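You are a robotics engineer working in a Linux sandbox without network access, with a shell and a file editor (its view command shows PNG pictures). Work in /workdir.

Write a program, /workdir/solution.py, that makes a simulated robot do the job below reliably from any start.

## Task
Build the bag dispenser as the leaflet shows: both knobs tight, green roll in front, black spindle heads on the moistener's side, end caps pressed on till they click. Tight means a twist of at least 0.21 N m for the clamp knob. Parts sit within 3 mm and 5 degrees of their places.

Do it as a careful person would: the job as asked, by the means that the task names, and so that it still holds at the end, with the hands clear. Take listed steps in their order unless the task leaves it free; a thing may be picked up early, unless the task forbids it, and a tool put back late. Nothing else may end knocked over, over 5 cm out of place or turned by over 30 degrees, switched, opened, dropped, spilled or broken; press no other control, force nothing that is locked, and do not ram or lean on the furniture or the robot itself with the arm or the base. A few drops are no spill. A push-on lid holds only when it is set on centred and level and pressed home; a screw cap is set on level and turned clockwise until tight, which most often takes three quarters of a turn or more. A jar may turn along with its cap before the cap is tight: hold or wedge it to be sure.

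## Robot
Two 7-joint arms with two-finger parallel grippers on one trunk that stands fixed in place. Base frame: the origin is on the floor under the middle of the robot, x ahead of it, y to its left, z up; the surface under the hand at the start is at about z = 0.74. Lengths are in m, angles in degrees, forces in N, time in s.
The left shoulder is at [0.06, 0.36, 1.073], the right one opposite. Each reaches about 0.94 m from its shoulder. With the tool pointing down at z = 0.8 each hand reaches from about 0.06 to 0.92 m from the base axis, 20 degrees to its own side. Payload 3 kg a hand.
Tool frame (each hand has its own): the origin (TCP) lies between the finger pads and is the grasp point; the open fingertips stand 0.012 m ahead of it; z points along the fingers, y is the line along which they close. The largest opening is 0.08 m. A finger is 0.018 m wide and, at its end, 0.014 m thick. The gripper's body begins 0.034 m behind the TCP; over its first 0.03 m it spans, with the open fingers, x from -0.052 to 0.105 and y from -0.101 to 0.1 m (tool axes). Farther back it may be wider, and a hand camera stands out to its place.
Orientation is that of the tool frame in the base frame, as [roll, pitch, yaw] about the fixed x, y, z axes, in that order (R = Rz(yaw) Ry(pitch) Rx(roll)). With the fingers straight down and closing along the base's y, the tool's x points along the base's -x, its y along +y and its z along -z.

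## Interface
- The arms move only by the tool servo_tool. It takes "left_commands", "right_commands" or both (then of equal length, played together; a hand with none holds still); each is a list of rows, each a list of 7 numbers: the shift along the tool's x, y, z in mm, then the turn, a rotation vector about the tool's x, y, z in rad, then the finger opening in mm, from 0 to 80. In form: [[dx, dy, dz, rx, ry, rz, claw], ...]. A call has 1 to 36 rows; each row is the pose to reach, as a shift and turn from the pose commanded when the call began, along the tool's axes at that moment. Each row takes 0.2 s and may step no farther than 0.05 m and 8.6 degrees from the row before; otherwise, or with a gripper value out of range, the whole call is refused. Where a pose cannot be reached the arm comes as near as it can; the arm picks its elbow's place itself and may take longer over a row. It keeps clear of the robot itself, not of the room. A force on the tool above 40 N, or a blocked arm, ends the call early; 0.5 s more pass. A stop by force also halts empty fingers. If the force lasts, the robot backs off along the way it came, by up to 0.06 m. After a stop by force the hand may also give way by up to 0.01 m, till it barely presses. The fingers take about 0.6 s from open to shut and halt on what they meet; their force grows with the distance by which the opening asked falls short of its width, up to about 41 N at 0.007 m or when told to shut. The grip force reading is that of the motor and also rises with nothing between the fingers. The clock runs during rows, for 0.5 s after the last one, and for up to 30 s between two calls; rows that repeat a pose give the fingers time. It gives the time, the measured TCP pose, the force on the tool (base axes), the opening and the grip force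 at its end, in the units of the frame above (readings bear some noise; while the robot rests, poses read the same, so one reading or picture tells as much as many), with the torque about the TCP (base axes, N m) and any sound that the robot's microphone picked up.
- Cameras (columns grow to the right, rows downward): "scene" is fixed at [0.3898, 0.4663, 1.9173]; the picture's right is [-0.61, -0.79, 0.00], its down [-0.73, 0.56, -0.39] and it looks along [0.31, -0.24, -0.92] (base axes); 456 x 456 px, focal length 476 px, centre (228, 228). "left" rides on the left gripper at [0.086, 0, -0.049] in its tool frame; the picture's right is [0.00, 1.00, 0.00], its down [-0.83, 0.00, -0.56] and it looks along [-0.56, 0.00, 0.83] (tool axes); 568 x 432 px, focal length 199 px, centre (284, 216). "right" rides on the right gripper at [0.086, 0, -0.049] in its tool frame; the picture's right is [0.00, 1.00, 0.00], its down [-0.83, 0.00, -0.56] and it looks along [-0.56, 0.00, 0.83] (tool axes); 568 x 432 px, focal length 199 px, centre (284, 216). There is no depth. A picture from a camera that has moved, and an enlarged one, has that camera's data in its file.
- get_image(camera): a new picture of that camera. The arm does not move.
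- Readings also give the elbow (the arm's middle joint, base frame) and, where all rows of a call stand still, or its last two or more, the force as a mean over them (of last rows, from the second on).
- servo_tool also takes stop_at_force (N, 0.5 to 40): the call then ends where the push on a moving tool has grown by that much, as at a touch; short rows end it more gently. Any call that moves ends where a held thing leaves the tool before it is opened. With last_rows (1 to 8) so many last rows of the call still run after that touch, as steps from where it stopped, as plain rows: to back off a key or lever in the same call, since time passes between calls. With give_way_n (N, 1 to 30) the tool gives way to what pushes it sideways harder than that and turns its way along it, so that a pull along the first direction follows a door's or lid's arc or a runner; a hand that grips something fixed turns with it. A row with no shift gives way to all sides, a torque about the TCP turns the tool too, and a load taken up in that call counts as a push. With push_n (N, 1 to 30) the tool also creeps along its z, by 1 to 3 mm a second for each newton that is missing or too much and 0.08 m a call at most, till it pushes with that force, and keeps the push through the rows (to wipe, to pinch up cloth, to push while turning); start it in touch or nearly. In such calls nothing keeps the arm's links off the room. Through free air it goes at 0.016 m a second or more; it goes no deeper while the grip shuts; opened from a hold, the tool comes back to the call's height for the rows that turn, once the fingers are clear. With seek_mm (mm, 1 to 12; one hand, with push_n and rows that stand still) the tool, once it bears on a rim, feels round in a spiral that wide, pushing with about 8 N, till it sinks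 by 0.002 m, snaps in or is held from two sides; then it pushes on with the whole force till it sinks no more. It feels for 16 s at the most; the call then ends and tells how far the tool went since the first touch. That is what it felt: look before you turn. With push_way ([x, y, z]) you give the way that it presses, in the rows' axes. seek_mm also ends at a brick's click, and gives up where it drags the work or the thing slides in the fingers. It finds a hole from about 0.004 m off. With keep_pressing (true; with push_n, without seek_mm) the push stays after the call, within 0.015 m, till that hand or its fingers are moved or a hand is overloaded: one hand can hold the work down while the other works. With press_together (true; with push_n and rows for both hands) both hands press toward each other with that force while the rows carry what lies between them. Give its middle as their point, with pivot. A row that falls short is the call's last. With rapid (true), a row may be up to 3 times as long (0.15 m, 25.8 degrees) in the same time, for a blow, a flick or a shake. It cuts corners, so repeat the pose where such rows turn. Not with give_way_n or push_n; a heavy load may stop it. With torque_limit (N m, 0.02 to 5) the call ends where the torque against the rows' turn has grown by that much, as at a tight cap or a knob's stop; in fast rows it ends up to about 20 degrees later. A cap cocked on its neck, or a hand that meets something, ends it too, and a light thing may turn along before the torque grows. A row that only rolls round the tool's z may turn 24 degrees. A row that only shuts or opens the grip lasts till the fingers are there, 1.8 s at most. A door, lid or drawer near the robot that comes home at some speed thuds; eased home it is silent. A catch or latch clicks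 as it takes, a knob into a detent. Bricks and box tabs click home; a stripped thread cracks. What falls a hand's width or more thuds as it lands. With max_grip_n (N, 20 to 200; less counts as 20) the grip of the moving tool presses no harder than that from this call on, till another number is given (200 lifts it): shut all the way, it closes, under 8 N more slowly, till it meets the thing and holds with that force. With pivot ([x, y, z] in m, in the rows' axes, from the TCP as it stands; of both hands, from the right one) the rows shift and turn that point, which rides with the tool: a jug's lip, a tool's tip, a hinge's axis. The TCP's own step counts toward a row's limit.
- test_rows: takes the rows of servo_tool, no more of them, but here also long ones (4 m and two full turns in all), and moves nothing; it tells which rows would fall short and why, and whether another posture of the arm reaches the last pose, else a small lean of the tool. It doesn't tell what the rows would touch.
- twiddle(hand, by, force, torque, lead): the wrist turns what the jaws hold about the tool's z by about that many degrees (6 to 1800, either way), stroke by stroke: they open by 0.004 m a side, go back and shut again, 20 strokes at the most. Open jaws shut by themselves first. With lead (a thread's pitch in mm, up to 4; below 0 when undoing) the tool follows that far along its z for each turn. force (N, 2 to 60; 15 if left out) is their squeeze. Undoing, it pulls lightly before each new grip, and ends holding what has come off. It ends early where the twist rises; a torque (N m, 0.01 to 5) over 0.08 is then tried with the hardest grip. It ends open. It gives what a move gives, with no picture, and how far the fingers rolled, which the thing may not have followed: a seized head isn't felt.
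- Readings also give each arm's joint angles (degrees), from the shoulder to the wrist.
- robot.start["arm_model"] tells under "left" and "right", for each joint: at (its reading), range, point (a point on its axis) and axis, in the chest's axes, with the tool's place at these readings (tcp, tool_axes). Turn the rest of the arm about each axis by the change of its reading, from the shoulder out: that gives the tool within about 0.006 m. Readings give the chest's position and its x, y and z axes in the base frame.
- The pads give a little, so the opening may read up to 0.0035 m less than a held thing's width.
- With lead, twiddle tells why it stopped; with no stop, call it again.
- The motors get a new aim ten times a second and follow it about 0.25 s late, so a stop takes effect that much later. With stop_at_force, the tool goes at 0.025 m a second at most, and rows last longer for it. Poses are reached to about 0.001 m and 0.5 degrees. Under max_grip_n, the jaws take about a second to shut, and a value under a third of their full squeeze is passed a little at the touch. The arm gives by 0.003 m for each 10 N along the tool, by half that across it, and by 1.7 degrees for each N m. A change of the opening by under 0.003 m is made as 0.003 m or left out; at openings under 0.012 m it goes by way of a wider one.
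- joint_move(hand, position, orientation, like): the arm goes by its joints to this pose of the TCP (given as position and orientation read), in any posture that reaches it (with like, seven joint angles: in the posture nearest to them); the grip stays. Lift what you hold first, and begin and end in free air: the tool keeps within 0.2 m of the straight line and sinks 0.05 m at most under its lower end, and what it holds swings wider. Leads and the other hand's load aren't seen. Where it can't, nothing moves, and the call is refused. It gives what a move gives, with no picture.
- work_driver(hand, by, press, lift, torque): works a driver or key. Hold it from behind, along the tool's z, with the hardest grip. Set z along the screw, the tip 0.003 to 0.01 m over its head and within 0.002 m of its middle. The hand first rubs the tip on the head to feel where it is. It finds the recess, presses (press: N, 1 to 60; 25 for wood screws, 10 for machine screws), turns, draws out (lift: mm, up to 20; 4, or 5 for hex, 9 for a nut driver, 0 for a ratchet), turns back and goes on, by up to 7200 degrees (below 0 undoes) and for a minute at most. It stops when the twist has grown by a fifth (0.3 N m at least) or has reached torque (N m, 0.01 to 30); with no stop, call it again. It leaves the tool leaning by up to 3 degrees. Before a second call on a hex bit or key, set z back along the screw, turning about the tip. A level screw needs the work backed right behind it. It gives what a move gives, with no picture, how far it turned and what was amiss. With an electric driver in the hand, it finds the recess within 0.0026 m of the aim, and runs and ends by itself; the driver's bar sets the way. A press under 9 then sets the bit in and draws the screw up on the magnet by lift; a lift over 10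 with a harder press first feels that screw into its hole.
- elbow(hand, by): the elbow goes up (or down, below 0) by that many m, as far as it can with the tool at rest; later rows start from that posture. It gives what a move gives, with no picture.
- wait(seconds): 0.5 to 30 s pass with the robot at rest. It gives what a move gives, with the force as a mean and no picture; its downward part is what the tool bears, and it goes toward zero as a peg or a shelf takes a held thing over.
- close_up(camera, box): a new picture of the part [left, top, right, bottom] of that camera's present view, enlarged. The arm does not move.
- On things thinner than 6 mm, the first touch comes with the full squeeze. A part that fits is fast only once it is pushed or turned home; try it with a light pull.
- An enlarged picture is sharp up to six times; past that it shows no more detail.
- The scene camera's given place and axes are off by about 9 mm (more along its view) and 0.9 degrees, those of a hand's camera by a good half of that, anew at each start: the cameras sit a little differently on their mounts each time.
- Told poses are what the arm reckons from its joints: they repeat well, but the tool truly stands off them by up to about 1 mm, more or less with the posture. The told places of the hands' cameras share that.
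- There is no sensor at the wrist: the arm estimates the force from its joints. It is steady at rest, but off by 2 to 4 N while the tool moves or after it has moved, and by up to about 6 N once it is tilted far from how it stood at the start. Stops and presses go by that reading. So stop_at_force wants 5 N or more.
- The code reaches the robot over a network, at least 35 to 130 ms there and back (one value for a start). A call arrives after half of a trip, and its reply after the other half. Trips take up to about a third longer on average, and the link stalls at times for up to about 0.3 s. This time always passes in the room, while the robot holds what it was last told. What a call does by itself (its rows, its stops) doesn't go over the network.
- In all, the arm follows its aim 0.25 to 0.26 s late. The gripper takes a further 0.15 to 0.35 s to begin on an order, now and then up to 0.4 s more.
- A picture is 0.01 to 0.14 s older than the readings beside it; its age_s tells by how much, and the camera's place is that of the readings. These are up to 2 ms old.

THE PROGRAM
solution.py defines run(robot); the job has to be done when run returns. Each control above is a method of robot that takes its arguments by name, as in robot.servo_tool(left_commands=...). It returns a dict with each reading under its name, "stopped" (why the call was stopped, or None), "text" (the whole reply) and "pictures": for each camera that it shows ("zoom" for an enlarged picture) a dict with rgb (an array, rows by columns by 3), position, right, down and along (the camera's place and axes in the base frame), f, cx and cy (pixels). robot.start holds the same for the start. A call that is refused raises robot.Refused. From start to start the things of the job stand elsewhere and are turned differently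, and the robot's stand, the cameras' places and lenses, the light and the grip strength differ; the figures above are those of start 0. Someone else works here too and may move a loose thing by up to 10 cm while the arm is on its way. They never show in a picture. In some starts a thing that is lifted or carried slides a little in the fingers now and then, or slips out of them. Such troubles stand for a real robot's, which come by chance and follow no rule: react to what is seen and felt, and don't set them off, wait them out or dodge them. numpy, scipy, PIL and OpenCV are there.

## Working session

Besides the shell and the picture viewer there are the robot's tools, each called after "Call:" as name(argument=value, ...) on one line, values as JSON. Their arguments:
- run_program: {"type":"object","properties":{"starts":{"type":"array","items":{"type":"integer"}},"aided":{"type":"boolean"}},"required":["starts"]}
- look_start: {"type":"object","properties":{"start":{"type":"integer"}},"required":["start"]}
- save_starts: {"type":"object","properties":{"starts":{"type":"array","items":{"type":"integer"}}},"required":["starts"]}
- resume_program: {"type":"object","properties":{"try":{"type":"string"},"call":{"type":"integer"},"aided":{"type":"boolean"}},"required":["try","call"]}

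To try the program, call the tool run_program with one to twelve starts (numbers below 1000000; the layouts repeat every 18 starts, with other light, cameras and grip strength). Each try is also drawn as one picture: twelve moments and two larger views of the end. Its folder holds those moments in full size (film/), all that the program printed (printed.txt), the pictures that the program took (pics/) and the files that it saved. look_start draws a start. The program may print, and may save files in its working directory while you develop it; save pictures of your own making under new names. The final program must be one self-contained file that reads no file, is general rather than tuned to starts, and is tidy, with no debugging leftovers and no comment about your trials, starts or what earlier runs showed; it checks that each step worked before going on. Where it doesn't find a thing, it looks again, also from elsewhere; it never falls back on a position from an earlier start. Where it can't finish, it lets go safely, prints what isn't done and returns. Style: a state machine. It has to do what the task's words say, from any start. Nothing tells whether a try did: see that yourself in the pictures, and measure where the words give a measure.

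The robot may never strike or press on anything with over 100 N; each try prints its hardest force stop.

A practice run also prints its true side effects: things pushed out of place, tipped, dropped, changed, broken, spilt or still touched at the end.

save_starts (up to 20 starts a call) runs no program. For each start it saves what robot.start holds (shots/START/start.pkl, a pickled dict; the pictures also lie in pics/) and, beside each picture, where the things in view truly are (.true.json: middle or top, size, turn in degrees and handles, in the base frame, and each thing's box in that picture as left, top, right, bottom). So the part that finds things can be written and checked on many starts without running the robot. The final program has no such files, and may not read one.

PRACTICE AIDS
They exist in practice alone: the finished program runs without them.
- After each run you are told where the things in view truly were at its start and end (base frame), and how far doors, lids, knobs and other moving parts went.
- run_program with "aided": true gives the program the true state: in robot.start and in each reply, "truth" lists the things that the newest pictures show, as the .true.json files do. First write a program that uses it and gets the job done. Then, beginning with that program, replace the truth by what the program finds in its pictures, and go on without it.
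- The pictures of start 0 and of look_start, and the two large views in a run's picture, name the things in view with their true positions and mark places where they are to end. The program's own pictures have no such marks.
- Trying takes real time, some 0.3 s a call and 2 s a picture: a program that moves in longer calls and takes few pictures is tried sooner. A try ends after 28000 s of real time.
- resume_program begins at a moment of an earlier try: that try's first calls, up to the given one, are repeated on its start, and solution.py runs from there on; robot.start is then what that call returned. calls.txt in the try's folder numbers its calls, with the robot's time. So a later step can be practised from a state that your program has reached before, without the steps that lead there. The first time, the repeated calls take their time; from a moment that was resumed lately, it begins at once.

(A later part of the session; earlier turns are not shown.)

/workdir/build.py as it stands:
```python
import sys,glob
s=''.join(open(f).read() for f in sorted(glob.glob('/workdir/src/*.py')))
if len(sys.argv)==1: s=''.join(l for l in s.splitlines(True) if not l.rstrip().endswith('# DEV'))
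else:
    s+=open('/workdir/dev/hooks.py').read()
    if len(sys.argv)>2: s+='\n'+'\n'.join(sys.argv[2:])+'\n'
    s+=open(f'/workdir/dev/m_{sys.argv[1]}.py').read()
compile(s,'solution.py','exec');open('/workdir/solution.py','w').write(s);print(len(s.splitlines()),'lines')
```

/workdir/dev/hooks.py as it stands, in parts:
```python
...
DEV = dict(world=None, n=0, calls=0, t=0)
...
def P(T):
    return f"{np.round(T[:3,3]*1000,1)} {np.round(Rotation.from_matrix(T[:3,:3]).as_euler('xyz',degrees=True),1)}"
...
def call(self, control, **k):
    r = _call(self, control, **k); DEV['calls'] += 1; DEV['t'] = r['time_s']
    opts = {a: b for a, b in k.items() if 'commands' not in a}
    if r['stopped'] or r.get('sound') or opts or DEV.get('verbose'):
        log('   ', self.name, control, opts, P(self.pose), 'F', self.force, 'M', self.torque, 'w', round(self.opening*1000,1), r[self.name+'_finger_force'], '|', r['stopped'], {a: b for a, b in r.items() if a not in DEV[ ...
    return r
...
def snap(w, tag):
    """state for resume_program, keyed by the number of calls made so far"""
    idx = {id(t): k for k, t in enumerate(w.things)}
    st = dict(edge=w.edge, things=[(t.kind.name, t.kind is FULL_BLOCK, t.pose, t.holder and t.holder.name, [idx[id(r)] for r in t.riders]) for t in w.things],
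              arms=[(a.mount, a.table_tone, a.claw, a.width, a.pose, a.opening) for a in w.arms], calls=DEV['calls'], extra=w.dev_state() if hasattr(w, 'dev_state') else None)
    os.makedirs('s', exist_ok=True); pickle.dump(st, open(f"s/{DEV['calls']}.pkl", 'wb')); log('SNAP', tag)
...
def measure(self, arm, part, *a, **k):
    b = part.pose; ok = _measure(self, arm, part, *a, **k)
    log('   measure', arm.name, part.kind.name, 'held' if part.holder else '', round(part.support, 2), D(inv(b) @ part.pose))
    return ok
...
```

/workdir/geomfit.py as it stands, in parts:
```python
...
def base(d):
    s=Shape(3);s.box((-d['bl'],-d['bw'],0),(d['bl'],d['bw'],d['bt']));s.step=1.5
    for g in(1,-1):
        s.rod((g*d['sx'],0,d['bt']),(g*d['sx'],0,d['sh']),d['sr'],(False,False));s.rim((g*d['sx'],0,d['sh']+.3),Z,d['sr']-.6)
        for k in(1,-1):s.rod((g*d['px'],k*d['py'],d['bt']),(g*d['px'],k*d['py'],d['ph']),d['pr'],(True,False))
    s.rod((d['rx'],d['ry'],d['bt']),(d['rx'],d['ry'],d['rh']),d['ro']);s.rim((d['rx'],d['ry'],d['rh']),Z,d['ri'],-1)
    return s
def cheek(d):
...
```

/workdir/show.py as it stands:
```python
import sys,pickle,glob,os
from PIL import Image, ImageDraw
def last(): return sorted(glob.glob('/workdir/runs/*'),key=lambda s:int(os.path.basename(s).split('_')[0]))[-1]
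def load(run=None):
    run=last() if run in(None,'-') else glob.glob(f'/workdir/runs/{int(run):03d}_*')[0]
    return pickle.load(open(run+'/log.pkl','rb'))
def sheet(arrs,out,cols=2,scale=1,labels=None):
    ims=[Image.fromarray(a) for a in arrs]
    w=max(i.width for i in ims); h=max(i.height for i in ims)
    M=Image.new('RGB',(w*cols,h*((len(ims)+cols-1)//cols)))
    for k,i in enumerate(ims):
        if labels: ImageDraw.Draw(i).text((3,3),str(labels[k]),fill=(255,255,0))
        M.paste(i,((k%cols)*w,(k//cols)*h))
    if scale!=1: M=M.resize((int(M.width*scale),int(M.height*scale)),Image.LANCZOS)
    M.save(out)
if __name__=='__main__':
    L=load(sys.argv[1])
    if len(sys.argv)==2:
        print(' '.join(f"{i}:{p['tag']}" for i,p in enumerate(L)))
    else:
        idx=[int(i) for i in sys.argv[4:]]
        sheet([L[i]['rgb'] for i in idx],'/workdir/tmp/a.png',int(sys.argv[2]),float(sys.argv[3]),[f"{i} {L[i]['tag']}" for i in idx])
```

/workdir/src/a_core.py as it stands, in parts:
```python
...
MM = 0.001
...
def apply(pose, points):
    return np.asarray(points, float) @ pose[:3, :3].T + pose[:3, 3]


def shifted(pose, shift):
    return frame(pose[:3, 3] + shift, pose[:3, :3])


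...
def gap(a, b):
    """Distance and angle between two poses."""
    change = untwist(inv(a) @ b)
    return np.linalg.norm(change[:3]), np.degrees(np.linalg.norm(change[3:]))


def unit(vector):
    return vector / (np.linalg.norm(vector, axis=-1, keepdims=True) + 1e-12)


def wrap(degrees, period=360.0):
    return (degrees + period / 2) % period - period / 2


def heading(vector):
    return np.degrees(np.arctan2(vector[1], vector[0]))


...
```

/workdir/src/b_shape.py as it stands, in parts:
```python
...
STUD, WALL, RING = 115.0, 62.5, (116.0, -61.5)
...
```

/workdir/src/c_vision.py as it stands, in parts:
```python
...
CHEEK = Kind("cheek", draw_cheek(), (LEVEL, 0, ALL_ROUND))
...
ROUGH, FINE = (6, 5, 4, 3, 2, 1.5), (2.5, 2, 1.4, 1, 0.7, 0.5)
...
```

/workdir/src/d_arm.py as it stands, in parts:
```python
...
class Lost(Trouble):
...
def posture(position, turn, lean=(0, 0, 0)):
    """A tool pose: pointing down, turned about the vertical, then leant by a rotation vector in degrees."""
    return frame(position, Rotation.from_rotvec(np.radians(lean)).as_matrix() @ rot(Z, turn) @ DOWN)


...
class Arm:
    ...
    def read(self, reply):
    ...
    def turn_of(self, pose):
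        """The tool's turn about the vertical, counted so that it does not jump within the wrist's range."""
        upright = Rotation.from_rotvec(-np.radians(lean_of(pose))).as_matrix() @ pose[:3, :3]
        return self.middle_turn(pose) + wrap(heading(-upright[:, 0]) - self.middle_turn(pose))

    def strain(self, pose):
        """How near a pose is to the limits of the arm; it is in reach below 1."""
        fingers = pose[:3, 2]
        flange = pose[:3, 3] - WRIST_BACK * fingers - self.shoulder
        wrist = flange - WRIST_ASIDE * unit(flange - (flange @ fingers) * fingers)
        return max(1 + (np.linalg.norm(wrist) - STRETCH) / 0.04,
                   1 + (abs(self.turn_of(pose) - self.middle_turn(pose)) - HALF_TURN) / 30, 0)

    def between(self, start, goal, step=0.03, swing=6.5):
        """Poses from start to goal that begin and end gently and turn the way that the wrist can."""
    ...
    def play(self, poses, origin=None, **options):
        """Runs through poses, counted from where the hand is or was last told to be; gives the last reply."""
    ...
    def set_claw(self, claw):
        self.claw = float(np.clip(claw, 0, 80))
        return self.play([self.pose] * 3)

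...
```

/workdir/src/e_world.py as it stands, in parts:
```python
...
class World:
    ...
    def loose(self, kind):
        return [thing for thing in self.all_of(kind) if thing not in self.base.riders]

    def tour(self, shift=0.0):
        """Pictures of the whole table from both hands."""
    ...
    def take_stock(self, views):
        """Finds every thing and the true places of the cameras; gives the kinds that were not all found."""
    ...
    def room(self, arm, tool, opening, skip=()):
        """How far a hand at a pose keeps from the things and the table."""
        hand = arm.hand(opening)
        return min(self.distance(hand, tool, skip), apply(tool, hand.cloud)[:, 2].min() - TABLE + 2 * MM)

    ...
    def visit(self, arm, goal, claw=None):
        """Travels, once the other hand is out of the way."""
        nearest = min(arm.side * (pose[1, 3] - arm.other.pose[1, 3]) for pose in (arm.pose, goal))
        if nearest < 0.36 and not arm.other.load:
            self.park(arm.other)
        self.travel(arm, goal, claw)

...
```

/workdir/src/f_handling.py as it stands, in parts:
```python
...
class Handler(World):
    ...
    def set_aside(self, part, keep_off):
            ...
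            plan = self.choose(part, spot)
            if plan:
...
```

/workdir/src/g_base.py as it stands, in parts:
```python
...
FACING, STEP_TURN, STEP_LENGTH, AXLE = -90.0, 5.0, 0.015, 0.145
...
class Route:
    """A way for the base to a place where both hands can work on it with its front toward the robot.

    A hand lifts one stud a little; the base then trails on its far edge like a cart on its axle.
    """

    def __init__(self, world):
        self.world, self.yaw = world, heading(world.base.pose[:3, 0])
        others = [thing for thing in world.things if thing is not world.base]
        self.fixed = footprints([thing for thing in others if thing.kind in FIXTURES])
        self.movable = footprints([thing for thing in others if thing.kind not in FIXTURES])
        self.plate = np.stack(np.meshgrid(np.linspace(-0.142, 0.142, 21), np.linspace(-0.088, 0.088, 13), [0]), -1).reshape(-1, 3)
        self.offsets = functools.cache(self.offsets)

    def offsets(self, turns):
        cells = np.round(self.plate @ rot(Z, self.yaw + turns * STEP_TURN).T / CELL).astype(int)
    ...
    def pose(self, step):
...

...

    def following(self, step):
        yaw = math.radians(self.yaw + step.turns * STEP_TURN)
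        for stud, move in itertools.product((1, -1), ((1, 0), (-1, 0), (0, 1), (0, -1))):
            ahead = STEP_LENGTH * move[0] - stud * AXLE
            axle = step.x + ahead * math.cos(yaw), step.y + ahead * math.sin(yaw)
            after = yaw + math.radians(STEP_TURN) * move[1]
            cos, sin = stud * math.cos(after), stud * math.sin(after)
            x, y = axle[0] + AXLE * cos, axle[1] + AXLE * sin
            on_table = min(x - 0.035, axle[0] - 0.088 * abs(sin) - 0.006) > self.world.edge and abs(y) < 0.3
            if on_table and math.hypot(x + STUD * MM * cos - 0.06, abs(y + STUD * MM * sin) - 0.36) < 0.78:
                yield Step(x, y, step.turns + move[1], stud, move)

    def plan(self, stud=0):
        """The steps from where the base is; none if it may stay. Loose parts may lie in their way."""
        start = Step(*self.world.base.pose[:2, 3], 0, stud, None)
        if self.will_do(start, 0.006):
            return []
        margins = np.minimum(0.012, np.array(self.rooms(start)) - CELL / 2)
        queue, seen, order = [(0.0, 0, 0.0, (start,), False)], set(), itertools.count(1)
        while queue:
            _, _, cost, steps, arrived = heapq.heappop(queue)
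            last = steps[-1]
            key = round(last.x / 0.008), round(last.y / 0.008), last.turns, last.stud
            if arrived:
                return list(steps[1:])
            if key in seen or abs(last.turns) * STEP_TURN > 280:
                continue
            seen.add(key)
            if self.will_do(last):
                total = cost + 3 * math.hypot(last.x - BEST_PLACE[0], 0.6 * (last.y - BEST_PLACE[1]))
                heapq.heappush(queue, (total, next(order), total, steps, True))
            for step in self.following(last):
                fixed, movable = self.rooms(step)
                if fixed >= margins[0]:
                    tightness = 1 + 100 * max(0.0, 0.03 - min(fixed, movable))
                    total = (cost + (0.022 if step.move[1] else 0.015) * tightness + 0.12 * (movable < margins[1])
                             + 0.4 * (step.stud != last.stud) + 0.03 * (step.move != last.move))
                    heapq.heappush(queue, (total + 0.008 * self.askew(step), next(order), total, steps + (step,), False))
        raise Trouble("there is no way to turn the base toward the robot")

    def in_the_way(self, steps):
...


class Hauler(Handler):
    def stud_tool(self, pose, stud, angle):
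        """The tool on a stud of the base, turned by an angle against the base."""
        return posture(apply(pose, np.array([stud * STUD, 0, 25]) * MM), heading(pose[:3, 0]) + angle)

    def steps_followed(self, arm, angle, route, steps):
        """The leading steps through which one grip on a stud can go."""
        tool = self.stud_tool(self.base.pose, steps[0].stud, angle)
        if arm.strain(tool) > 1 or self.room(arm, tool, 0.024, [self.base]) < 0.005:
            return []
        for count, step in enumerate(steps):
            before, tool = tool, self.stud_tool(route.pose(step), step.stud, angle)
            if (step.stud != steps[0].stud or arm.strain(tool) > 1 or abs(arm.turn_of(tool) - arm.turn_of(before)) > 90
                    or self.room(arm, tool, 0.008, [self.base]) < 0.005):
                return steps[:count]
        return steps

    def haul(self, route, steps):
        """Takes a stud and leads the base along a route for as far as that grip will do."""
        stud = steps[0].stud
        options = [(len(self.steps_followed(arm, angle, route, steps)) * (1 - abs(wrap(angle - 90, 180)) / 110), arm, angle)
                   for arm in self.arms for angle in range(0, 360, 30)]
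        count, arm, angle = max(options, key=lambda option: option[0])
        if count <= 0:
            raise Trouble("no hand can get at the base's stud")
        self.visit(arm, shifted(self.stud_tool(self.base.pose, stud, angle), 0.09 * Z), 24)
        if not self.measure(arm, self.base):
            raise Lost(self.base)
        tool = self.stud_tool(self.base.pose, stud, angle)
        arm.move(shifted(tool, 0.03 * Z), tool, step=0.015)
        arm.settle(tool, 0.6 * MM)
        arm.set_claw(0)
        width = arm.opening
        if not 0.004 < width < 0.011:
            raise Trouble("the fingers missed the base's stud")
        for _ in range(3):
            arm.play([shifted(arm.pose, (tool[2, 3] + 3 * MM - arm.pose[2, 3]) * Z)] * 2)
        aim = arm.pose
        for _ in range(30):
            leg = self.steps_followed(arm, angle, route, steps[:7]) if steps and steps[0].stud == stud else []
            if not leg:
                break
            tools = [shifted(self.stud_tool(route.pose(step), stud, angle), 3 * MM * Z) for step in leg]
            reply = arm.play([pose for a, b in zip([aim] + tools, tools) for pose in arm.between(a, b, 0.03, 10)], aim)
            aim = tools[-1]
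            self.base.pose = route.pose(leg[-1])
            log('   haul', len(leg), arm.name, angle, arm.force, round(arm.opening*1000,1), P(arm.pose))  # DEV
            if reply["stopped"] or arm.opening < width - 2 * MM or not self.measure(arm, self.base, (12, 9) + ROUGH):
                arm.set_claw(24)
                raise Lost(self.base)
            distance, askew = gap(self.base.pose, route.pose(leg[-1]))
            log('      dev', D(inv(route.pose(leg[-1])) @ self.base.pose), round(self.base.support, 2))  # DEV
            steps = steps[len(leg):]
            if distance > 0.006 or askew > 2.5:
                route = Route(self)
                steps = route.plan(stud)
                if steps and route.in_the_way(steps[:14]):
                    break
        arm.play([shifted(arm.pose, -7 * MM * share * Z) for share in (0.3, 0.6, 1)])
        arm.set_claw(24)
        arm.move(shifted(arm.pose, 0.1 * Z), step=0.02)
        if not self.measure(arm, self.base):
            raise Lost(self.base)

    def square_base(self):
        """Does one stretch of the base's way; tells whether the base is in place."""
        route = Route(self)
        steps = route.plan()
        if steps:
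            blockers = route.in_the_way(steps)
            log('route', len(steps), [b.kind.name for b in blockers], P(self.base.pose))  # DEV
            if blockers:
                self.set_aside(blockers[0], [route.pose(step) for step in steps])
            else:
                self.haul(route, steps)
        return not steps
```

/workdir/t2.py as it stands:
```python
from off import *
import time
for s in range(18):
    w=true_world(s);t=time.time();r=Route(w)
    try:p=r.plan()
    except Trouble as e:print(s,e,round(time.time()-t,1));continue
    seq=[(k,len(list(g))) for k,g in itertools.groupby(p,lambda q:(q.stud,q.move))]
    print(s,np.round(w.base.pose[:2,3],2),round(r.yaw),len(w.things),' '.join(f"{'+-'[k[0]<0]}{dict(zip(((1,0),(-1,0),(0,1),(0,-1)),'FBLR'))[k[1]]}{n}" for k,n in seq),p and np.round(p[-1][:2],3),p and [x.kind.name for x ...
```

```bash
cd /workdir && python3 - <<'E'
p='src/g_base.py';s=open(p).read()
s=s[:s.index("class Hauler(Handler):")]+'''class Hauler(Handler):
    def stud_tool(self, pose, stud, angle):
        """The tool on a stud of the base, turned by an angle against the base."""
        return posture(apply(pose, np.array([stud * STUD, 0, 26]) * MM), heading(pose[:3, 0]) + angle)

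    def steps_followed(self, arm, angle, route, leg):
        """The leading steps through which one grip on a stud can go."""
        tool = self.stud_tool(self.base.pose, leg[0].stud, angle)
        if arm.strain(tool) > 1 or self.room(arm, tool, 0.024, [self.base]) < 0.006:
            return []
        for count, step in enumerate(leg):
            before, tool = tool, self.stud_tool(route.pose(step), step.stud, angle)
            if (arm.strain(tool) > 1 or abs(arm.turn_of(tool) - arm.turn_of(before)) > 90
                    or self.room(arm, tool, 0.024, [self.base]) < 0.006):
                return leg[:count]
        return leg

    def haul(self, route, steps):
        """Takes a stud and leads the base through a run of like steps; gives the number of steps done.

        The stud creeps out along the pads, so the fingers close as nearly as they can along the way it goes.
        """
        stud, move = steps[0].stud, steps[0].move
        run = list(itertools.takewhile(lambda step: (step.stud, step.move) == (stud, move), steps[:7]))
        options = []
        for arm, angle in itertools.product(self.arms, range(0, 360, 15)):
            skew = abs(wrap(angle - 90 * move[0], 180))
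            leg = self.steps_followed(arm, angle, route, run if skew <= 15 else run[:3])
            distance, turn = gap(arm.pose, self.stud_tool(self.base.pose, stud, angle))
            if leg:
                options.append((skew / 20 + distance * 4 + turn / 100 - len(leg), skew, arm, angle, leg))
        if not options:
            tool = self.stud_tool(self.base.pose, stud, 0)
            self.set_aside(min(self.loose(CHEEK), key=lambda cheek: gap(cheek.pose, tool)[0]), [route.pose(step) for step in steps])
            return 0
        _, skew, arm, angle, leg = min(options, key=lambda option: option[0])
        self.visit(arm, shifted(self.stud_tool(self.base.pose, stud, angle), 0.04 * Z), 24)
        if not self.measure(arm, self.base):
            raise Lost(self.base)
        tool = self.stud_tool(self.base.pose, stud, angle)
        arm.move(tool, step=0.015)
        arm.set_claw(0)
        if not 0.004 < arm.opening < 0.011:
            raise Lost(self.base)
        tools = [shifted(self.stud_tool(route.pose(step), stud, angle), 3 * MM * Z) for step in leg]
        tools[-1] = shifted(tools[-1], 2.5 * MM * unit(tools[-1][:3, 3] - ([tool] + tools)[-2][:3, 3]) * (1, 1, 0))
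        corners = [shifted(tool, 3 * MM * Z)] + tools
        pace = 0.008 if skew <= 15 else 0.003
        reply = arm.play([pose for a, b in zip(corners, tools) for pose in arm.between(a, b, pace)], tool)
        log('   haul', len(leg), move, arm.name, angle, skew, arm.force, round(arm.opening*1000,1), P(arm.pose))  # DEV
        self.base.pose = route.pose(leg[-1])
        arm.set_claw(24)
        arm.move(shifted(arm.pose, 0.04 * Z), step=0.015)
        if reply["stopped"] or not self.measure(arm, self.base, (12, 9) + ROUGH):
            raise Lost(self.base)
        return len(leg)

    def square_base(self):
        """Follows a route for as long as the base keeps to it; tells whether the base is in place."""
        route = Route(self)
        steps = route.plan(self.stud)
        if not steps:
            return True
        blockers = route.in_the_way(steps)
        log('route', len(steps), [b.kind.name for b in blockers], P(self.base.pose))  # DEV
        if blockers:
            self.set_aside(blockers[0], [route.pose(step) for step in steps])
        while steps and not blockers:
            count = self.haul(route, steps)
            if not count:
                break
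            distance, askew = gap(self.base.pose, route.pose(steps[count - 1]))
            self.stud, steps = steps[0].stud, steps[count:]
            if distance > 0.007 or askew > 2.5:
                break
        return False
'''
s=s.replace("class Hauler(Handler):\n","class Hauler(Handler):\n    stud = 0\n\n")
s=s.replace("0.03 * (step.move != last.move)","0.08 * (step.move != last.move)")
s=s.replace("A hand lifts one stud a little; the base then trails on its far edge like a cart on its axle.","A hand leads one stud; the base then trails on its far end like a cart on its axle.")
open(p,'w').write(s)
p='dev/hooks.py';s=open(p).read()
s=s.replace("{a: b for a, b in r.items() if a not in DEV['keys'] and 'joints allow' not in a})","{a: b for a, b in r.items() if a not in DEV['keys'] and 'joints allow' not in a and 'stopped in' not in a})")
open(p,'w').write(s)
E
cat > dev/m_base.py <<'E'
def run(robot):
    w = Hauler(robot); views = w.tour(); print('missing', w.take_stock(views)); snap(w, 'stock')
    for k in range(20):
        if w.square_base(): break
    log('base', P(w.base.pose)); snap(w, 'base')
E
cat >> dev/hooks.py <<'E'
import builtins
_out = open('log.txt', 'w') if __name__ != '__main__' and 'TOP' not in globals() and not os.path.exists('/workdir/tmp/offline.%d' % os.getpid()) and os.getcwd() != '/workdir' else None
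def log(*a):
    line = ' '.join(map(str, (f"[{DEV['calls']} {DEV['t']:.0f}s v{DEV['n']}]", *a)))
    print(line, file=_out, flush=True)
E
python3 build.py base; python3 t2.py
```

```text
1384 lines
0 [0.76 0.11] -5 17 -L3 -B11 -R10 -F5 -R4 +R6 [0.65 0.13] [] 0.8
1 [0.7  0.08] 57 17 -R1 -B7 -R4 -F2 -R9 -F7 -L8 -B8 -R12 -F6 -L7 -B5 -R9 -F4 -R4 +R5 [0.66 0.08] [] 5.7
2 [0.77 0.16] 156 17 +F10 +L11 +B7 +L3 -L9 -F2 [0.66 0.12] [] 1.0
3 [0.77 0.06] 55 17 -B4 -R6 -B6 -R10 -F12 -L6 -B10 -R10 -F4 -R4 +R5 [0.67 0.08] [] 5.0
4 [0.76 0.09] 148 17 +F11 +L12 +B8 +L3 -L2 -B2 -L7 [0.66 0.13] [] 0.9
5 [ 0.75 -0.1 ] -1 17 -B5 -R11 +R7 [ 0.66 -0.01] [] 0.3
6 [0.7  0.05] -121 17 +L2 -L4 [0.67 0.05] [] 0.0
7 [0.73 0.12] -99 17 -L2 [0.71 0.12] [] 0.0
8 [0.78 0.03] 161 17 +F10 +R2 +F3 +L12 +B7 +L4 -L4 -B1 -L3 +L1 [0.67 0.04] [] 1.7
9 [0.79 0.14] 142 17 +F5 +L3 +F8 +L10 +B9 +L5 -L8 [0.67 0.12] [] 1.1
10 [0.8  0.04] -17 17 -B2 -L5 -B7 -R1 -B4 -R9 -F6 -R3 +R7 +B2 [0.65 0.06] ['red roll'] 2.5
11 [0.72 0.09] -107 17 -L3 [0.69 0.1 ] [] 0.0
12 [0.79 0.09] -115 17 -L5 -B1 [0.72 0.12] [] 0.0
13 [0.74 0.16] 37 17 -B9 -R12 -F10 -L4 -B9 -R6 -F5 -R5 +R6 +F3 [0.66 0.13] [] 2.6
14 [0.8  0.01] 95 17 +L8 +B3 +R5 +F7 +L7 +F6 +L6 +B10 +R4 +F11 +L8 +B11 +R3 +F10 +L5 +B6 +L6 -L5 -B1 -L2 [0.66 0.05] [] 9.9
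15 [0.76 0.07] -179 17 +R1 +F11 +L6 +B3 +L8 -L5 [ 0.66 -0.01] ['cheek'] 1.9
16 [0.79 0.03] -10 17 -B11 -R5 -F2 -R5 +R6 [0.65 0.13] ['red roll'] 0.8
17 [0.72 0.03] -12 17 -L2 -B7 -R14 +R4 [0.66 0.13] ['cheek', 'red roll'] 1.8
```

Call:
run_program(starts=[0,15,1])

```text
start 0: the program crashed; ended at 128 s after 57 calls; force stops 1, the hardest at 44 N; side effects: none; picture: runs/017_start0/film.png
truly, at the start (base frame, m): dispenser base middle [0.756, 0.109, 0.754], turned -5.0 degrees; dispenser cheek middle [0.857, -0.126, 0.782], turned -49.0 degrees; dispenser cheek middle [0.913, 0.34, 0.782], turned 88.0 degrees; green produce roll middle [0.632, 0.389, 0.765], turned -177.0 degrees; roll spindle middle [0.664, -0.306, 0.766], turned -178.0 degrees; red produce roll middle [0.717, 0.39, 0.765], turned -164.0 degrees; roll spindle middle [0.724, -0.306, 0.766], turned -178.0 degrees; tongue bar middle [0.9, 0.507, 0.771], turned -102.0 degrees; notice plate middle [0.954, 0.496, 0.785], turned -102.0 degrees; finger moistener middle [0.816, -0.339, 0.756], turned -91.0 degrees; clamp knob middle [0.651, -0.091, 0.755], turned -1.0 degrees; clamp knob middle [0.704, -0.175, 0.755], turned -112.0 degrees; end cap middle [0.601, 0.556, 0.751], turned -156.0 degrees; end cap middle [0.823, 0.528, 0.751], turned -178.0 degrees; spindle rest middle [0.694, -0.294, 0.754], turned -90.0 degrees
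truly, at the end (base frame, m): dispenser base middle [0.608, 0.138, 0.753], turned -32.0 degrees; dispenser cheek middle [0.857, -0.126, 0.782], turned -49.0 degrees; dispenser cheek middle [0.913, 0.34, 0.782], turned 88.0 degrees; green produce roll middle [0.632, 0.389, 0.765], turned -177.0 degrees; roll spindle middle [0.664, -0.306, 0.766], turned -178.0 degrees; red produce roll middle [0.717, 0.39, 0.765], turned -164.0 degrees; roll spindle middle [0.724, -0.306, 0.766], turned -178.0 degrees; tongue bar middle [0.9, 0.507, 0.771], turned -102.0 degrees; notice plate middle [0.954, 0.496, 0.785], turned -102.0 degrees; finger moistener middle [0.816, -0.339, 0.756], turned -91.0 degrees; clamp knob middle [0.651, -0.091, 0.755], turned -1.0 degrees; clamp knob middle [0.704, -0.175, 0.755], turned -112.0 degrees; end cap middle [0.601, 0.556, 0.751], turned -156.0 degrees; end cap middle [0.823, 0.528, 0.751], turned -178.0 degrees; bread bag roll middle [0.674, -0.637, 0.762], turned 0.0 degrees; snack bag roll middle [0.674, -0.712, 0.762], turned 0.0 degrees
missing []
Traceback (most recent call last):
  File "solution.py", line 1383, in run
    if w.square_base(): break
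       ~~~~~~~~~~~~~^^
  File "solution.py", line 1303, in square_base
    count = self.haul(route, steps)
  File "solution.py", line 1289, in haul
    raise Lost(self.base)
<run_path>.Lost: the base is not where it was thought to be

start 15: the program crashed; ended at 77 s after 26 calls; force stops 0; side effects: none; picture: runs/017_start15/film.png
truly, at the start (base frame, m): dispenser base middle [0.761, 0.071, 0.754], turned -179.0 degrees; dispenser cheek middle [0.69, -0.113, 0.782], turned -64.0 degrees; dispenser cheek middle [0.881, 0.225, 0.782], turned 88.0 degrees; green produce roll middle [0.635, 0.328, 0.765], turned -174.0 degrees; roll spindle middle [0.635, -0.393, 0.766], turned 173.0 degrees; red produce roll middle [0.723, 0.322, 0.765], turned 179.0 degrees; roll spindle middle [0.694, -0.403, 0.766], turned 173.0 degrees; tongue bar middle [0.808, 0.389, 0.771], turned -103.0 degrees; notice plate middle [0.863, 0.376, 0.785], turned -103.0 degrees; finger moistener middle [0.829, -0.451, 0.756], turned -42.0 degrees; clamp knob middle [0.647, -0.226, 0.755], turned -17.0 degrees; clamp knob middle [0.786, -0.275, 0.755], turned -103.0 degrees; end cap middle [0.68, 0.467, 0.751], turned 177.0 degrees; end cap middle [0.673, 0.417, 0.751], turned 168.0 degrees; plate block middle [0.835, 0.382, 0.75], turned -103.0 degrees; spindle rest middle [0.666, -0.386, 0.754], turned -99.0 degrees
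truly, at the end (base frame, m): dispenser base middle [0.761, 0.071, 0.754], turned -179.0 degrees; dispenser cheek middle [0.71, -0.184, 0.782], turned -64.0 degrees; dispenser cheek middle [0.881, 0.225, 0.782], turned 88.0 degrees; green produce roll middle [0.635, 0.328, 0.765], turned -174.0 degrees; roll spindle middle [0.635, -0.393, 0.766], turned 173.0 degrees; red produce roll middle [0.723, 0.322, 0.765], turned 179.0 degrees; roll spindle middle [0.694, -0.403, 0.766], turned 173.0 degrees; tongue bar middle [0.808, 0.389, 0.771], turned -103.0 degrees; notice plate middle [0.863, 0.376, 0.785], turned -103.0 degrees; finger moistener middle [0.829, -0.451, 0.756], turned -42.0 degrees; clamp knob middle [0.647, -0.226, 0.755], turned -17.0 degrees; clamp knob middle [0.786, -0.275, 0.755], turned -103.0 degrees; spindle rest middle [0.666, -0.386, 0.754], turned -99.0 degrees; leaflet middle [1.025, -0.29, 0.873], turned -77.0 degrees
missing []
Traceback (most recent call last):
  File "solution.py", line 1383, in run
    if w.square_base(): break
       ~~~~~~~~~~~~~^^
  File "solution.py", line 1301, in square_base
    self.set_aside(blockers[0], [route.pose(step) for step in steps])
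    ~~~~~~~~~~~~~~^^^^^^^^^^^^^^^^^^^^^^^^^^^^^^^^^^^^^^^^^^^^^^^^^^^
  File "solution.py", line 1129, in set_aside
    self.grasp(part, plan)
    ~~~~~~~~~~^^^^^^^^^^^^
  File "solution.py", line 1075, in grasp
    raise Lost(part)
<run_path>.Lost: the cheek is not where it was thought to be

start 1: the program crashed; ended at 39 s after 18 calls; force stops 0; side effects: none; picture: runs/017_start1/film.png
truly, at the start (base frame, m): dispenser base middle [0.703, 0.084, 0.754], turned 57.0 degrees; dispenser cheek middle [0.834, -0.138, 0.782], turned -90.0 degrees; dispenser cheek middle [0.923, 0.15, 0.782], turned -3.0 degrees; green produce roll middle [0.622, 0.349, 0.765], turned 150.0 degrees; roll spindle middle [0.673, -0.312, 0.766], turned 177.0 degrees; red produce roll middle [0.727, 0.343, 0.765], turned 170.0 degrees; roll spindle middle [0.732, -0.317, 0.766], turned 177.0 degrees; tongue bar middle [0.825, 0.456, 0.771], turned -97.0 degrees; notice plate middle [0.881, 0.449, 0.785], turned -97.0 degrees; finger moistener middle [0.843, -0.246, 0.756], turned 41.0 degrees; clamp knob middle [0.67, -0.179, 0.755], turned 97.0 degrees; clamp knob middle [0.679, -0.119, 0.755], turned -100.0 degrees; end cap middle [0.759, 0.434, 0.751], turned -173.0 degrees; end cap middle [0.722, 0.531, 0.751], turned -169.0 degrees; spindle rest middle [0.703, -0.302, 0.754], turned -95.0 degrees
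truly, at the end (base frame, m): dispenser base middle [0.703, 0.084, 0.754], turned 57.0 degrees; dispenser cheek middle [0.834, -0.138, 0.782], turned -90.0 degrees; dispenser cheek middle [0.923, 0.15, 0.782], turned -3.0 degrees; green produce roll middle [0.622, 0.349, 0.765], turned 150.0 degrees; roll spindle middle [0.673, -0.312, 0.766], turned 177.0 degrees; red produce roll middle [0.727, 0.343, 0.765], turned 170.0 degrees; roll spindle middle [0.732, -0.317, 0.766], turned 177.0 degrees; tongue bar middle [0.825, 0.456, 0.771], turned -97.0 degrees; notice plate middle [0.881, 0.449, 0.785], turned -97.0 degrees; finger moistener middle [0.843, -0.246, 0.756], turned 41.0 degrees; clamp knob middle [0.67, -0.179, 0.755], turned 97.0 degrees; clamp knob middle [0.679, -0.119, 0.755], turned -100.0 degrees; end cap middle [0.759, 0.434, 0.751], turned -173.0 degrees; end cap middle [0.722, 0.531, 0.751], turned -169.0 degrees; bread bag roll middle [0.674, -0.637, 0.762], turned 0.0 degrees; snack bag roll middle [0.674, -0.712, 0.762], turned 0.0 degrees
missing [<<run_path>.Kind object at 0x7f09df6ae120>]
Traceback (most recent call last):
  File "solution.py", line 1383, in run
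    if w.square_base(): break
       ~~~~~~~~~~~~~^^
  File "solution.py", line 1294, in square_base
    route = Route(self)
  File "solution.py", line 1159, in __init__
    self.world, self.yaw = world, heading(world.base.pose[:3, 0])
                                          ^^^^^^^^^^^^^^^
AttributeError: 'NoneType' object has no attribute 'pose'
```

```bash
cd /workdir && cut -c1-220 runs/017_start0/log.txt; cat t1.py; python3 off.py 17.1 4 0.75 raw 0 1 2 3 4 5 6 7
```

```text
[18 40s v8] SNAP stock
[18 40s v8] route 39 [] [755.9 109.2 740. ] [ 0.   0.  -5.2]
[20 62s v9]    measure left base  0.66 [ 0.31  0.09 -0.  ] [ 0.    0.   -0.18]
[23 69s v9]    haul 3 (0, 1) left 0 0.0 [ -1.7   0.3 -12.7] 7.4 [643.5  49.3 765.2] [ 180.    -0.3 -170.6]
[26 72s v10]    measure left base  0.76 [-0.46 -2.14  0.  ] [0.   0.   0.53]
[28 77s v11]    measure left base  0.77 [-2.1  0.5  0. ] [0.   0.   0.14]
[31 85s v11]    haul 7 (-1, 0) left 270 0.0 [ 8.7  4.8 -1.2] 7.6 [541.4  36.6 766.4] [180.   -0.2 100.3]
[34 89s v12]    measure left base  0.81 [ 1.56  1.38 -0.  ] [ 0.    0.   -0.31]
[36 91s v13]    measure left base  0.64 [0.33 0.48 0.  ] [0.   0.   0.06]
[39 97s v13]    haul 4 (-1, 0) left 270 0.0 [ 6.3  4.  -4.9] 7.4 [482.2  24.7 767.6] [179.6   0.2  99.9]
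[42 100s v14]    measure left base  0.79 [ 0.79  0.75 -0.  ] [ 0.    0.   -0.38]
[44 105s v15]    measure left base  0.42 [-0.57 -0.55  0.  ] [0.  0.  0.1]
[47 114s v15]    haul 7 (0, -1) left 0 0.0 [-1.6 -4.5 -5.6] 7.4 [502.5 179.8 766.8] [180.    0.2 154.7]
[50 118s v16]    measure left base  0.65 [-0.32 -5.05  0.  ] [ 0.    0.   -2.75]
[50 118s v16] route 17 [] [604.  125.2 740. ] [  0.    0.  -27.9]
[52 120s v17]    measure left base  0.43 [-0.78  0.14  0.  ] [0.   0.   0.33]
[55 125s v17]     left servo_tool {} [509.6 199.5 765.7] [-179.8   -0.4  142.4] F [-4.5  3.   3. ] M [ 0.12 -0.21  0.03] w 7.4 41.4 | stopped in row 8 (left hand): the force on the tool passed its limit at 44 N (the read
[55 125s v17]    haul 3 (0, -1) left 0 0.0 [-4.5  3.   3. ] 7.4 [509.6 199.5 765.7] [-179.8   -0.4  142.4]
from off import *
import time
NM={'base':'dispenser base','cheek':'dispenser cheek','knob':'clamp knob','spindle':'roll spindle','red roll':'red produce roll','green roll':'green produce roll','moistener':'finger moistener','tongue bar':'tongue bar'}
def check(w,s):
    T=truth(s);out=[]
    for t in w.things:
        c=[np.linalg.norm(np.array(u['centre'][:2])-t.middle[:2]) for u in T if u['name']==NM.get(t.kind.name,t.kind.name)]
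        out.append(f"{t.kind.name[:5]} {t.support:.2f}"+(f"/{min(c)*1000:.1f}" if c else ''))
    return ', '.join(out)
if __name__=='__main__':
  for r in sys.argv[1:]:
    w,vs=views(r,range(8));s=int(rundir(r).split('start')[1]);t=time.time()
    for a in w.arms:a.mount=MOUNT
    w.things=[];w.take_stock(vs);print(r,s,len(w.things),round(time.time()-t),round(w.edge,3),check(w,s),*[D(inv(MOUNT)@a.mount) for a in w.arms])
  over(vs,w.things,4,.75)
```

View /workdir/tmp/a.png

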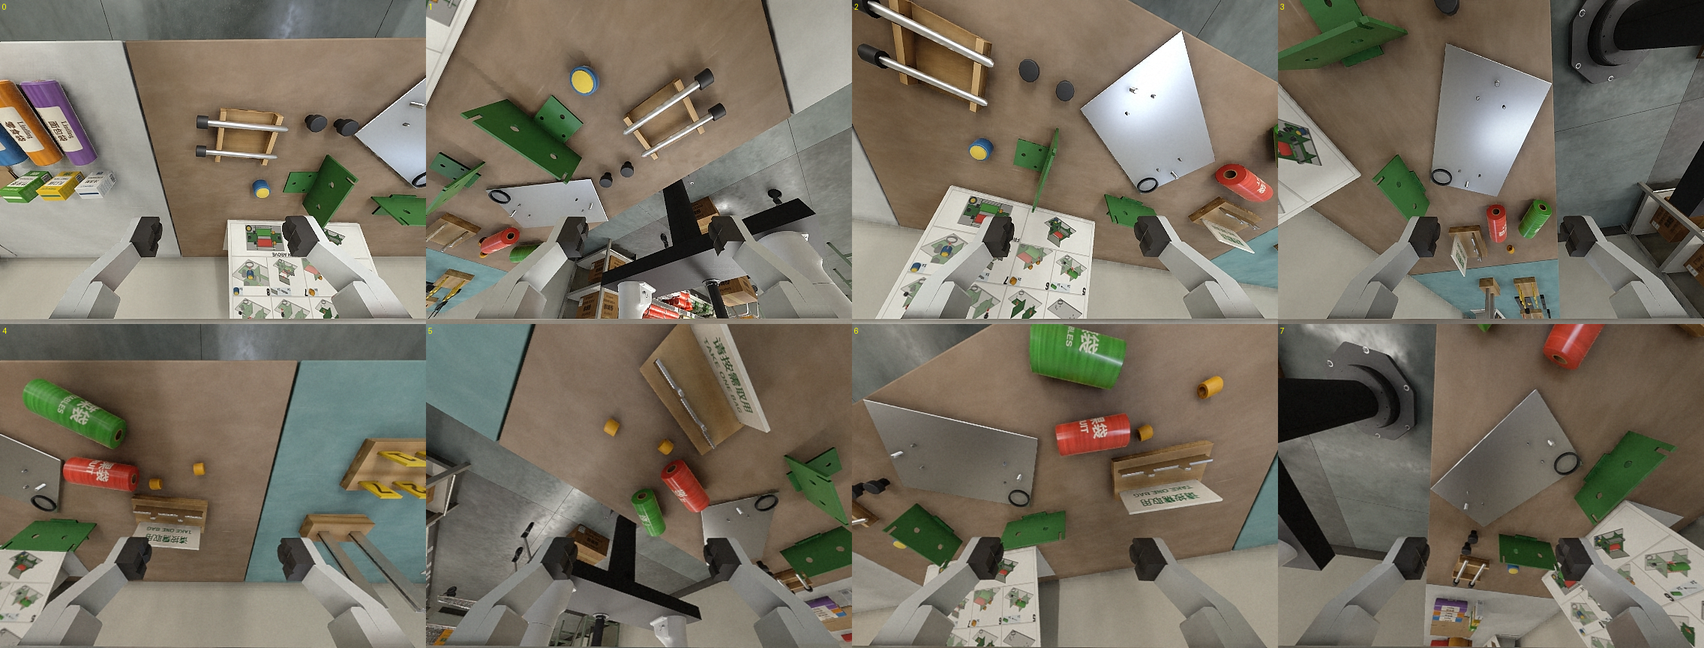

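```bash
cd /workdir && python3 - <<'E'
p='src/g_base.py';s=open(p).read()
s=s.replace("""            on_table = min(x - 0.035, axle[0] - 0.088 * abs(sin) - 0.006) > self.world.edge and abs(y) < 0.3
""","""            on_table = self.inset(x, after) > self.least_inset and axle[0] - 0.088 * abs(sin) > self.world.edge and abs(y) < 0.3
""")
s=s.replace("""    def following(self, step):""","""    def inset(self, x, yaw):
        \"\"\"How far the studs, pins and ring keep from the table's edge, on which they would catch.\"\"\"
        cos, sin = math.cos(yaw), math.sin(yaw)
        nearest = min(-STUD * abs(cos) - 4, -83 * abs(cos) - 24 * abs(sin) - 3, RING[0] * cos - RING[1] * sin - 24.5)
        return x + nearest * MM - self.world.edge

    def following(self, step):""")
s=s.replace("""        self.offsets = functools.cache(self.offsets)
""","""        self.offsets = functools.cache(self.offsets)
        self.least_inset = min(0.008, self.inset(world.base.pose[0, 3], math.radians(self.yaw)) - 1 * MM)
""")
open(p,'w').write(s)
E
python3 t2.py & python3 t1.py 17.1; wait
```

```text
17.1 1 14 13 0.552 base 0.65/0.3, leafl 0.50, plate 0.52, cheek 0.65/0.5, cheek 0.65/1.0, red r 0.70/0.7, green 0.79/0.3, moist 0.42/1.0, spind 0.43/1.0, spind 0.39/1.4, knob 0.58/0.7, knob 0.44/1.9, end c 0.43/1.7, end c 0.37/2.8 [-1.    2.49  7.34] [ 0.1  -0.14 -0.25] [-4.24 -0.66  2.9 ] [-0.13 -0.22  0.12]
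0 [0.76 0.11] -5 17 -L2 -B4 -R6 -F2 -L3 -B3 -R8 +R3 +F3 +R5 [0.66 0.12] ['green roll', 'red roll'] 1.1
1 [0.7  0.08] 57 17 +F1 +R2 +B1 -B1 -R5 -F2 -R5 -F1 -R8 +R6 +F8 +R3 [0.68 0.11] ['cheek', 'green roll', 'red roll'] 6.7
2 [0.77 0.16] 156 17 +F3 +L8 +B4 +R8 +F5 +L6 +B5 +R5 +F5 +L13 -L9 [0.65 0.13] [] 0.7
3 [0.77 0.06] 55 17 -L3 -B4 -R16 -F5 -L7 -B5 -R9 -F6 -L7 -B6 -R9 -F4 -L7 -B4 -R12 -F5 -L5 -B6 -R6 +R5 +F2 +R1 [0.65 0.05] [] 6.4
4 [0.76 0.09] 148 17 +F2 +L7 +B5 +R3 +F5 +L5 +B4 +R7 +F4 +L7 +B4 +R7 +F5 +L2 +B1 +L5 +B4 +R5 +F4 +L10 +F2 +L1 -L2 -B3 -L7 [0.66 0.12] [] 4.6
5 [ 0.75 -0.1 ] -1 17 -B4 -R10 -F3 -L3 -B3 -R4 +R7 [ 0.66 -0.02] [] 0.2
6 [0.7  0.05] -121 17 +L2 -L4 [0.67 0.05] [] 0.0
7 [0.73 0.12] -99 17 -L2 [0.71 0.12] [] 0.0
8 [0.78 0.03] 161 17 +F4 +L6 +B4 +R4 +F4 +L5 +B4 +R3 +F3 +L3 +B3 +R5 +F4 +L5 +B3 +R3 +F3 +L5 +B4 +R3 +F3 +L4 +B3 +R3 +F3 +L3 +B3 +R3 +F3 +L5 +F1 +L1 +F3 +L1 -L1 -B1 -L3 -B3 -L4 [0.65 0.04] ['cheek', 'red roll', 'knob'] 7.0
9 [0.79 0.14] 142 17 +F5 +L7 +B6 +R6 +F6 +L11 +B9 +R6 +F6 +L2 +F2 +L9 +F1 -L9 [0.66 0.13] [] 6.6
10 [0.8  0.04] -17 17 -B8 -R1 -B1 -R8 +R6 +F1 [0.67 0.14] ['green roll', 'red roll'] 2.4
11 [0.72 0.09] -107 17 -L3 [0.69 0.1 ] [] 0.0
12 [0.79 0.09] -115 17 -L5 -B1 [0.72 0.12] [] 0.0
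13 [0.74 0.16] 37 17 -B2 -R8 -F5 -L5 -B5 -R7 -F7 -L5 -B7 -R6 -F7 -L5 -B7 -R11 +R3 +F3 +R5 [0.66 0.13] [] 5.5
14 [0.8  0.01] 95 17 -R12 -F2 -R2 -F1 -R14 +R1 +F2 +R6 +F6 +R2 [0.66 0.13] ['cheek', 'green roll', 'red roll'] 8.3
15 [0.76 0.07] -179 17 +F3 +L10 +F6 +L2 +F1 -L6 -B6 [ 0.65 -0.03] ['cheek', 'knob'] 1.1
16 [0.79 0.03] -10 17 -B7 -R6 -B2 -R3 +R4 +F3 +R3 [0.66 0.1 ] ['red roll', 'knob'] 0.7
17 [0.72 0.03] -12 17 -F1 -R5 -B6 -R6 +R5 +F2 [0.69 0.14] ['cheek', 'red roll'] 1.2
```

```bash
cd /workdir && python3 - <<'E'
p='src/g_base.py';s=open(p).read()
s=s.replace("""            on_table = self.inset(x, after) > self.least_inset and axle[0] - 0.088 * abs(sin) > self.world.edge and abs(y) < 0.3
""","""            on_table = min(x - 0.035, axle[0] - 0.088 * abs(sin) - 0.006) > self.world.edge and abs(y) < 0.3
""")
s=s.replace("""        self.least_inset = min(0.008, self.inset(world.base.pose[0, 3], math.radians(self.yaw)) - 1 * MM)
""","")
s=s.replace("""    def inset(self, x, yaw):
        \"\"\"How far the studs, pins and ring keep from the table's edge, on which they would catch.\"\"\"
        cos, sin = math.cos(yaw), math.sin(yaw)
""","""    def inset(self, step):
        \"\"\"How far the studs, pins and ring keep from the table's edge, on which they can catch.\"\"\"
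        yaw = math.radians(self.yaw + step.turns * STEP_TURN)
        cos, sin = math.cos(yaw), math.sin(yaw)
""").replace("return x + nearest * MM - self.world.edge","return step.x + nearest * MM - self.world.edge")
s=s.replace("tightness = 1 + 100 * max(0.0, 0.03 - min(fixed, movable))","tightness = 1 + 100 * max(0.0, 0.03 - min(fixed, movable)) + 0.5 * (self.inset(step) < 0.008)")
s=s.replace("""        options = []
        for arm, angle in""","""        insets = [route.inset(step) for step in run]
        climbs = min(insets) < 0.025 and insets[-1] >= insets[0]
        options = []
        for arm, angle in""")
s=s.replace("run if skew <= 15 else run[:3])","run[:3] if climbs or skew > 15 else run)")
s=s.replace("""        tools = [shifted(self.stud_tool(route.pose(step), stud, angle), 3 * MM * Z) for step in leg]
        tools[-1] = shifted(tools[-1], 2.5 * MM * unit(tools[-1][:3, 3] - ([tool] + tools)[-2][:3, 3]) * (1, 1, 0))
        corners = [shifted(tool, 3 * MM * Z)] + tools
        pace = 0.008 if skew <= 15 else 0.003
        reply = arm.play([pose for a, b in zip(corners, tools) for pose in arm.between(a, b, pace)], tool)
""","""        tools = [tool] + [self.stud_tool(route.pose(step), stud, angle) for step in leg]
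        tools[-1] = shifted(tools[-1], 1.5 * MM * unit(tools[-1][:3, 3] - tools[-2][:3, 3]))
        corners = [tool] + [shifted(corner, (0.011 if climbs else 0.007) * Z) for corner in tools] + [tools[-1]]
        pace = 0.004 if climbs or skew > 15 else 0.01
        reply = arm.play([pose for a, b in zip(corners, corners[1:]) for pose in arm.between(a, b, pace)], tool)
""")
s=s.replace("A hand leads one stud; the base then trails on its far end like a cart on its axle.","A hand lifts one stud a little; the base then trails on its far edge like a cart on its axle.")
open(p,'w').write(s)
E
cat dev/m_tour.py; python3 build.py tour
```

```text
def run(robot):
    w = World(robot); views = w.tour()
1390 lines
```

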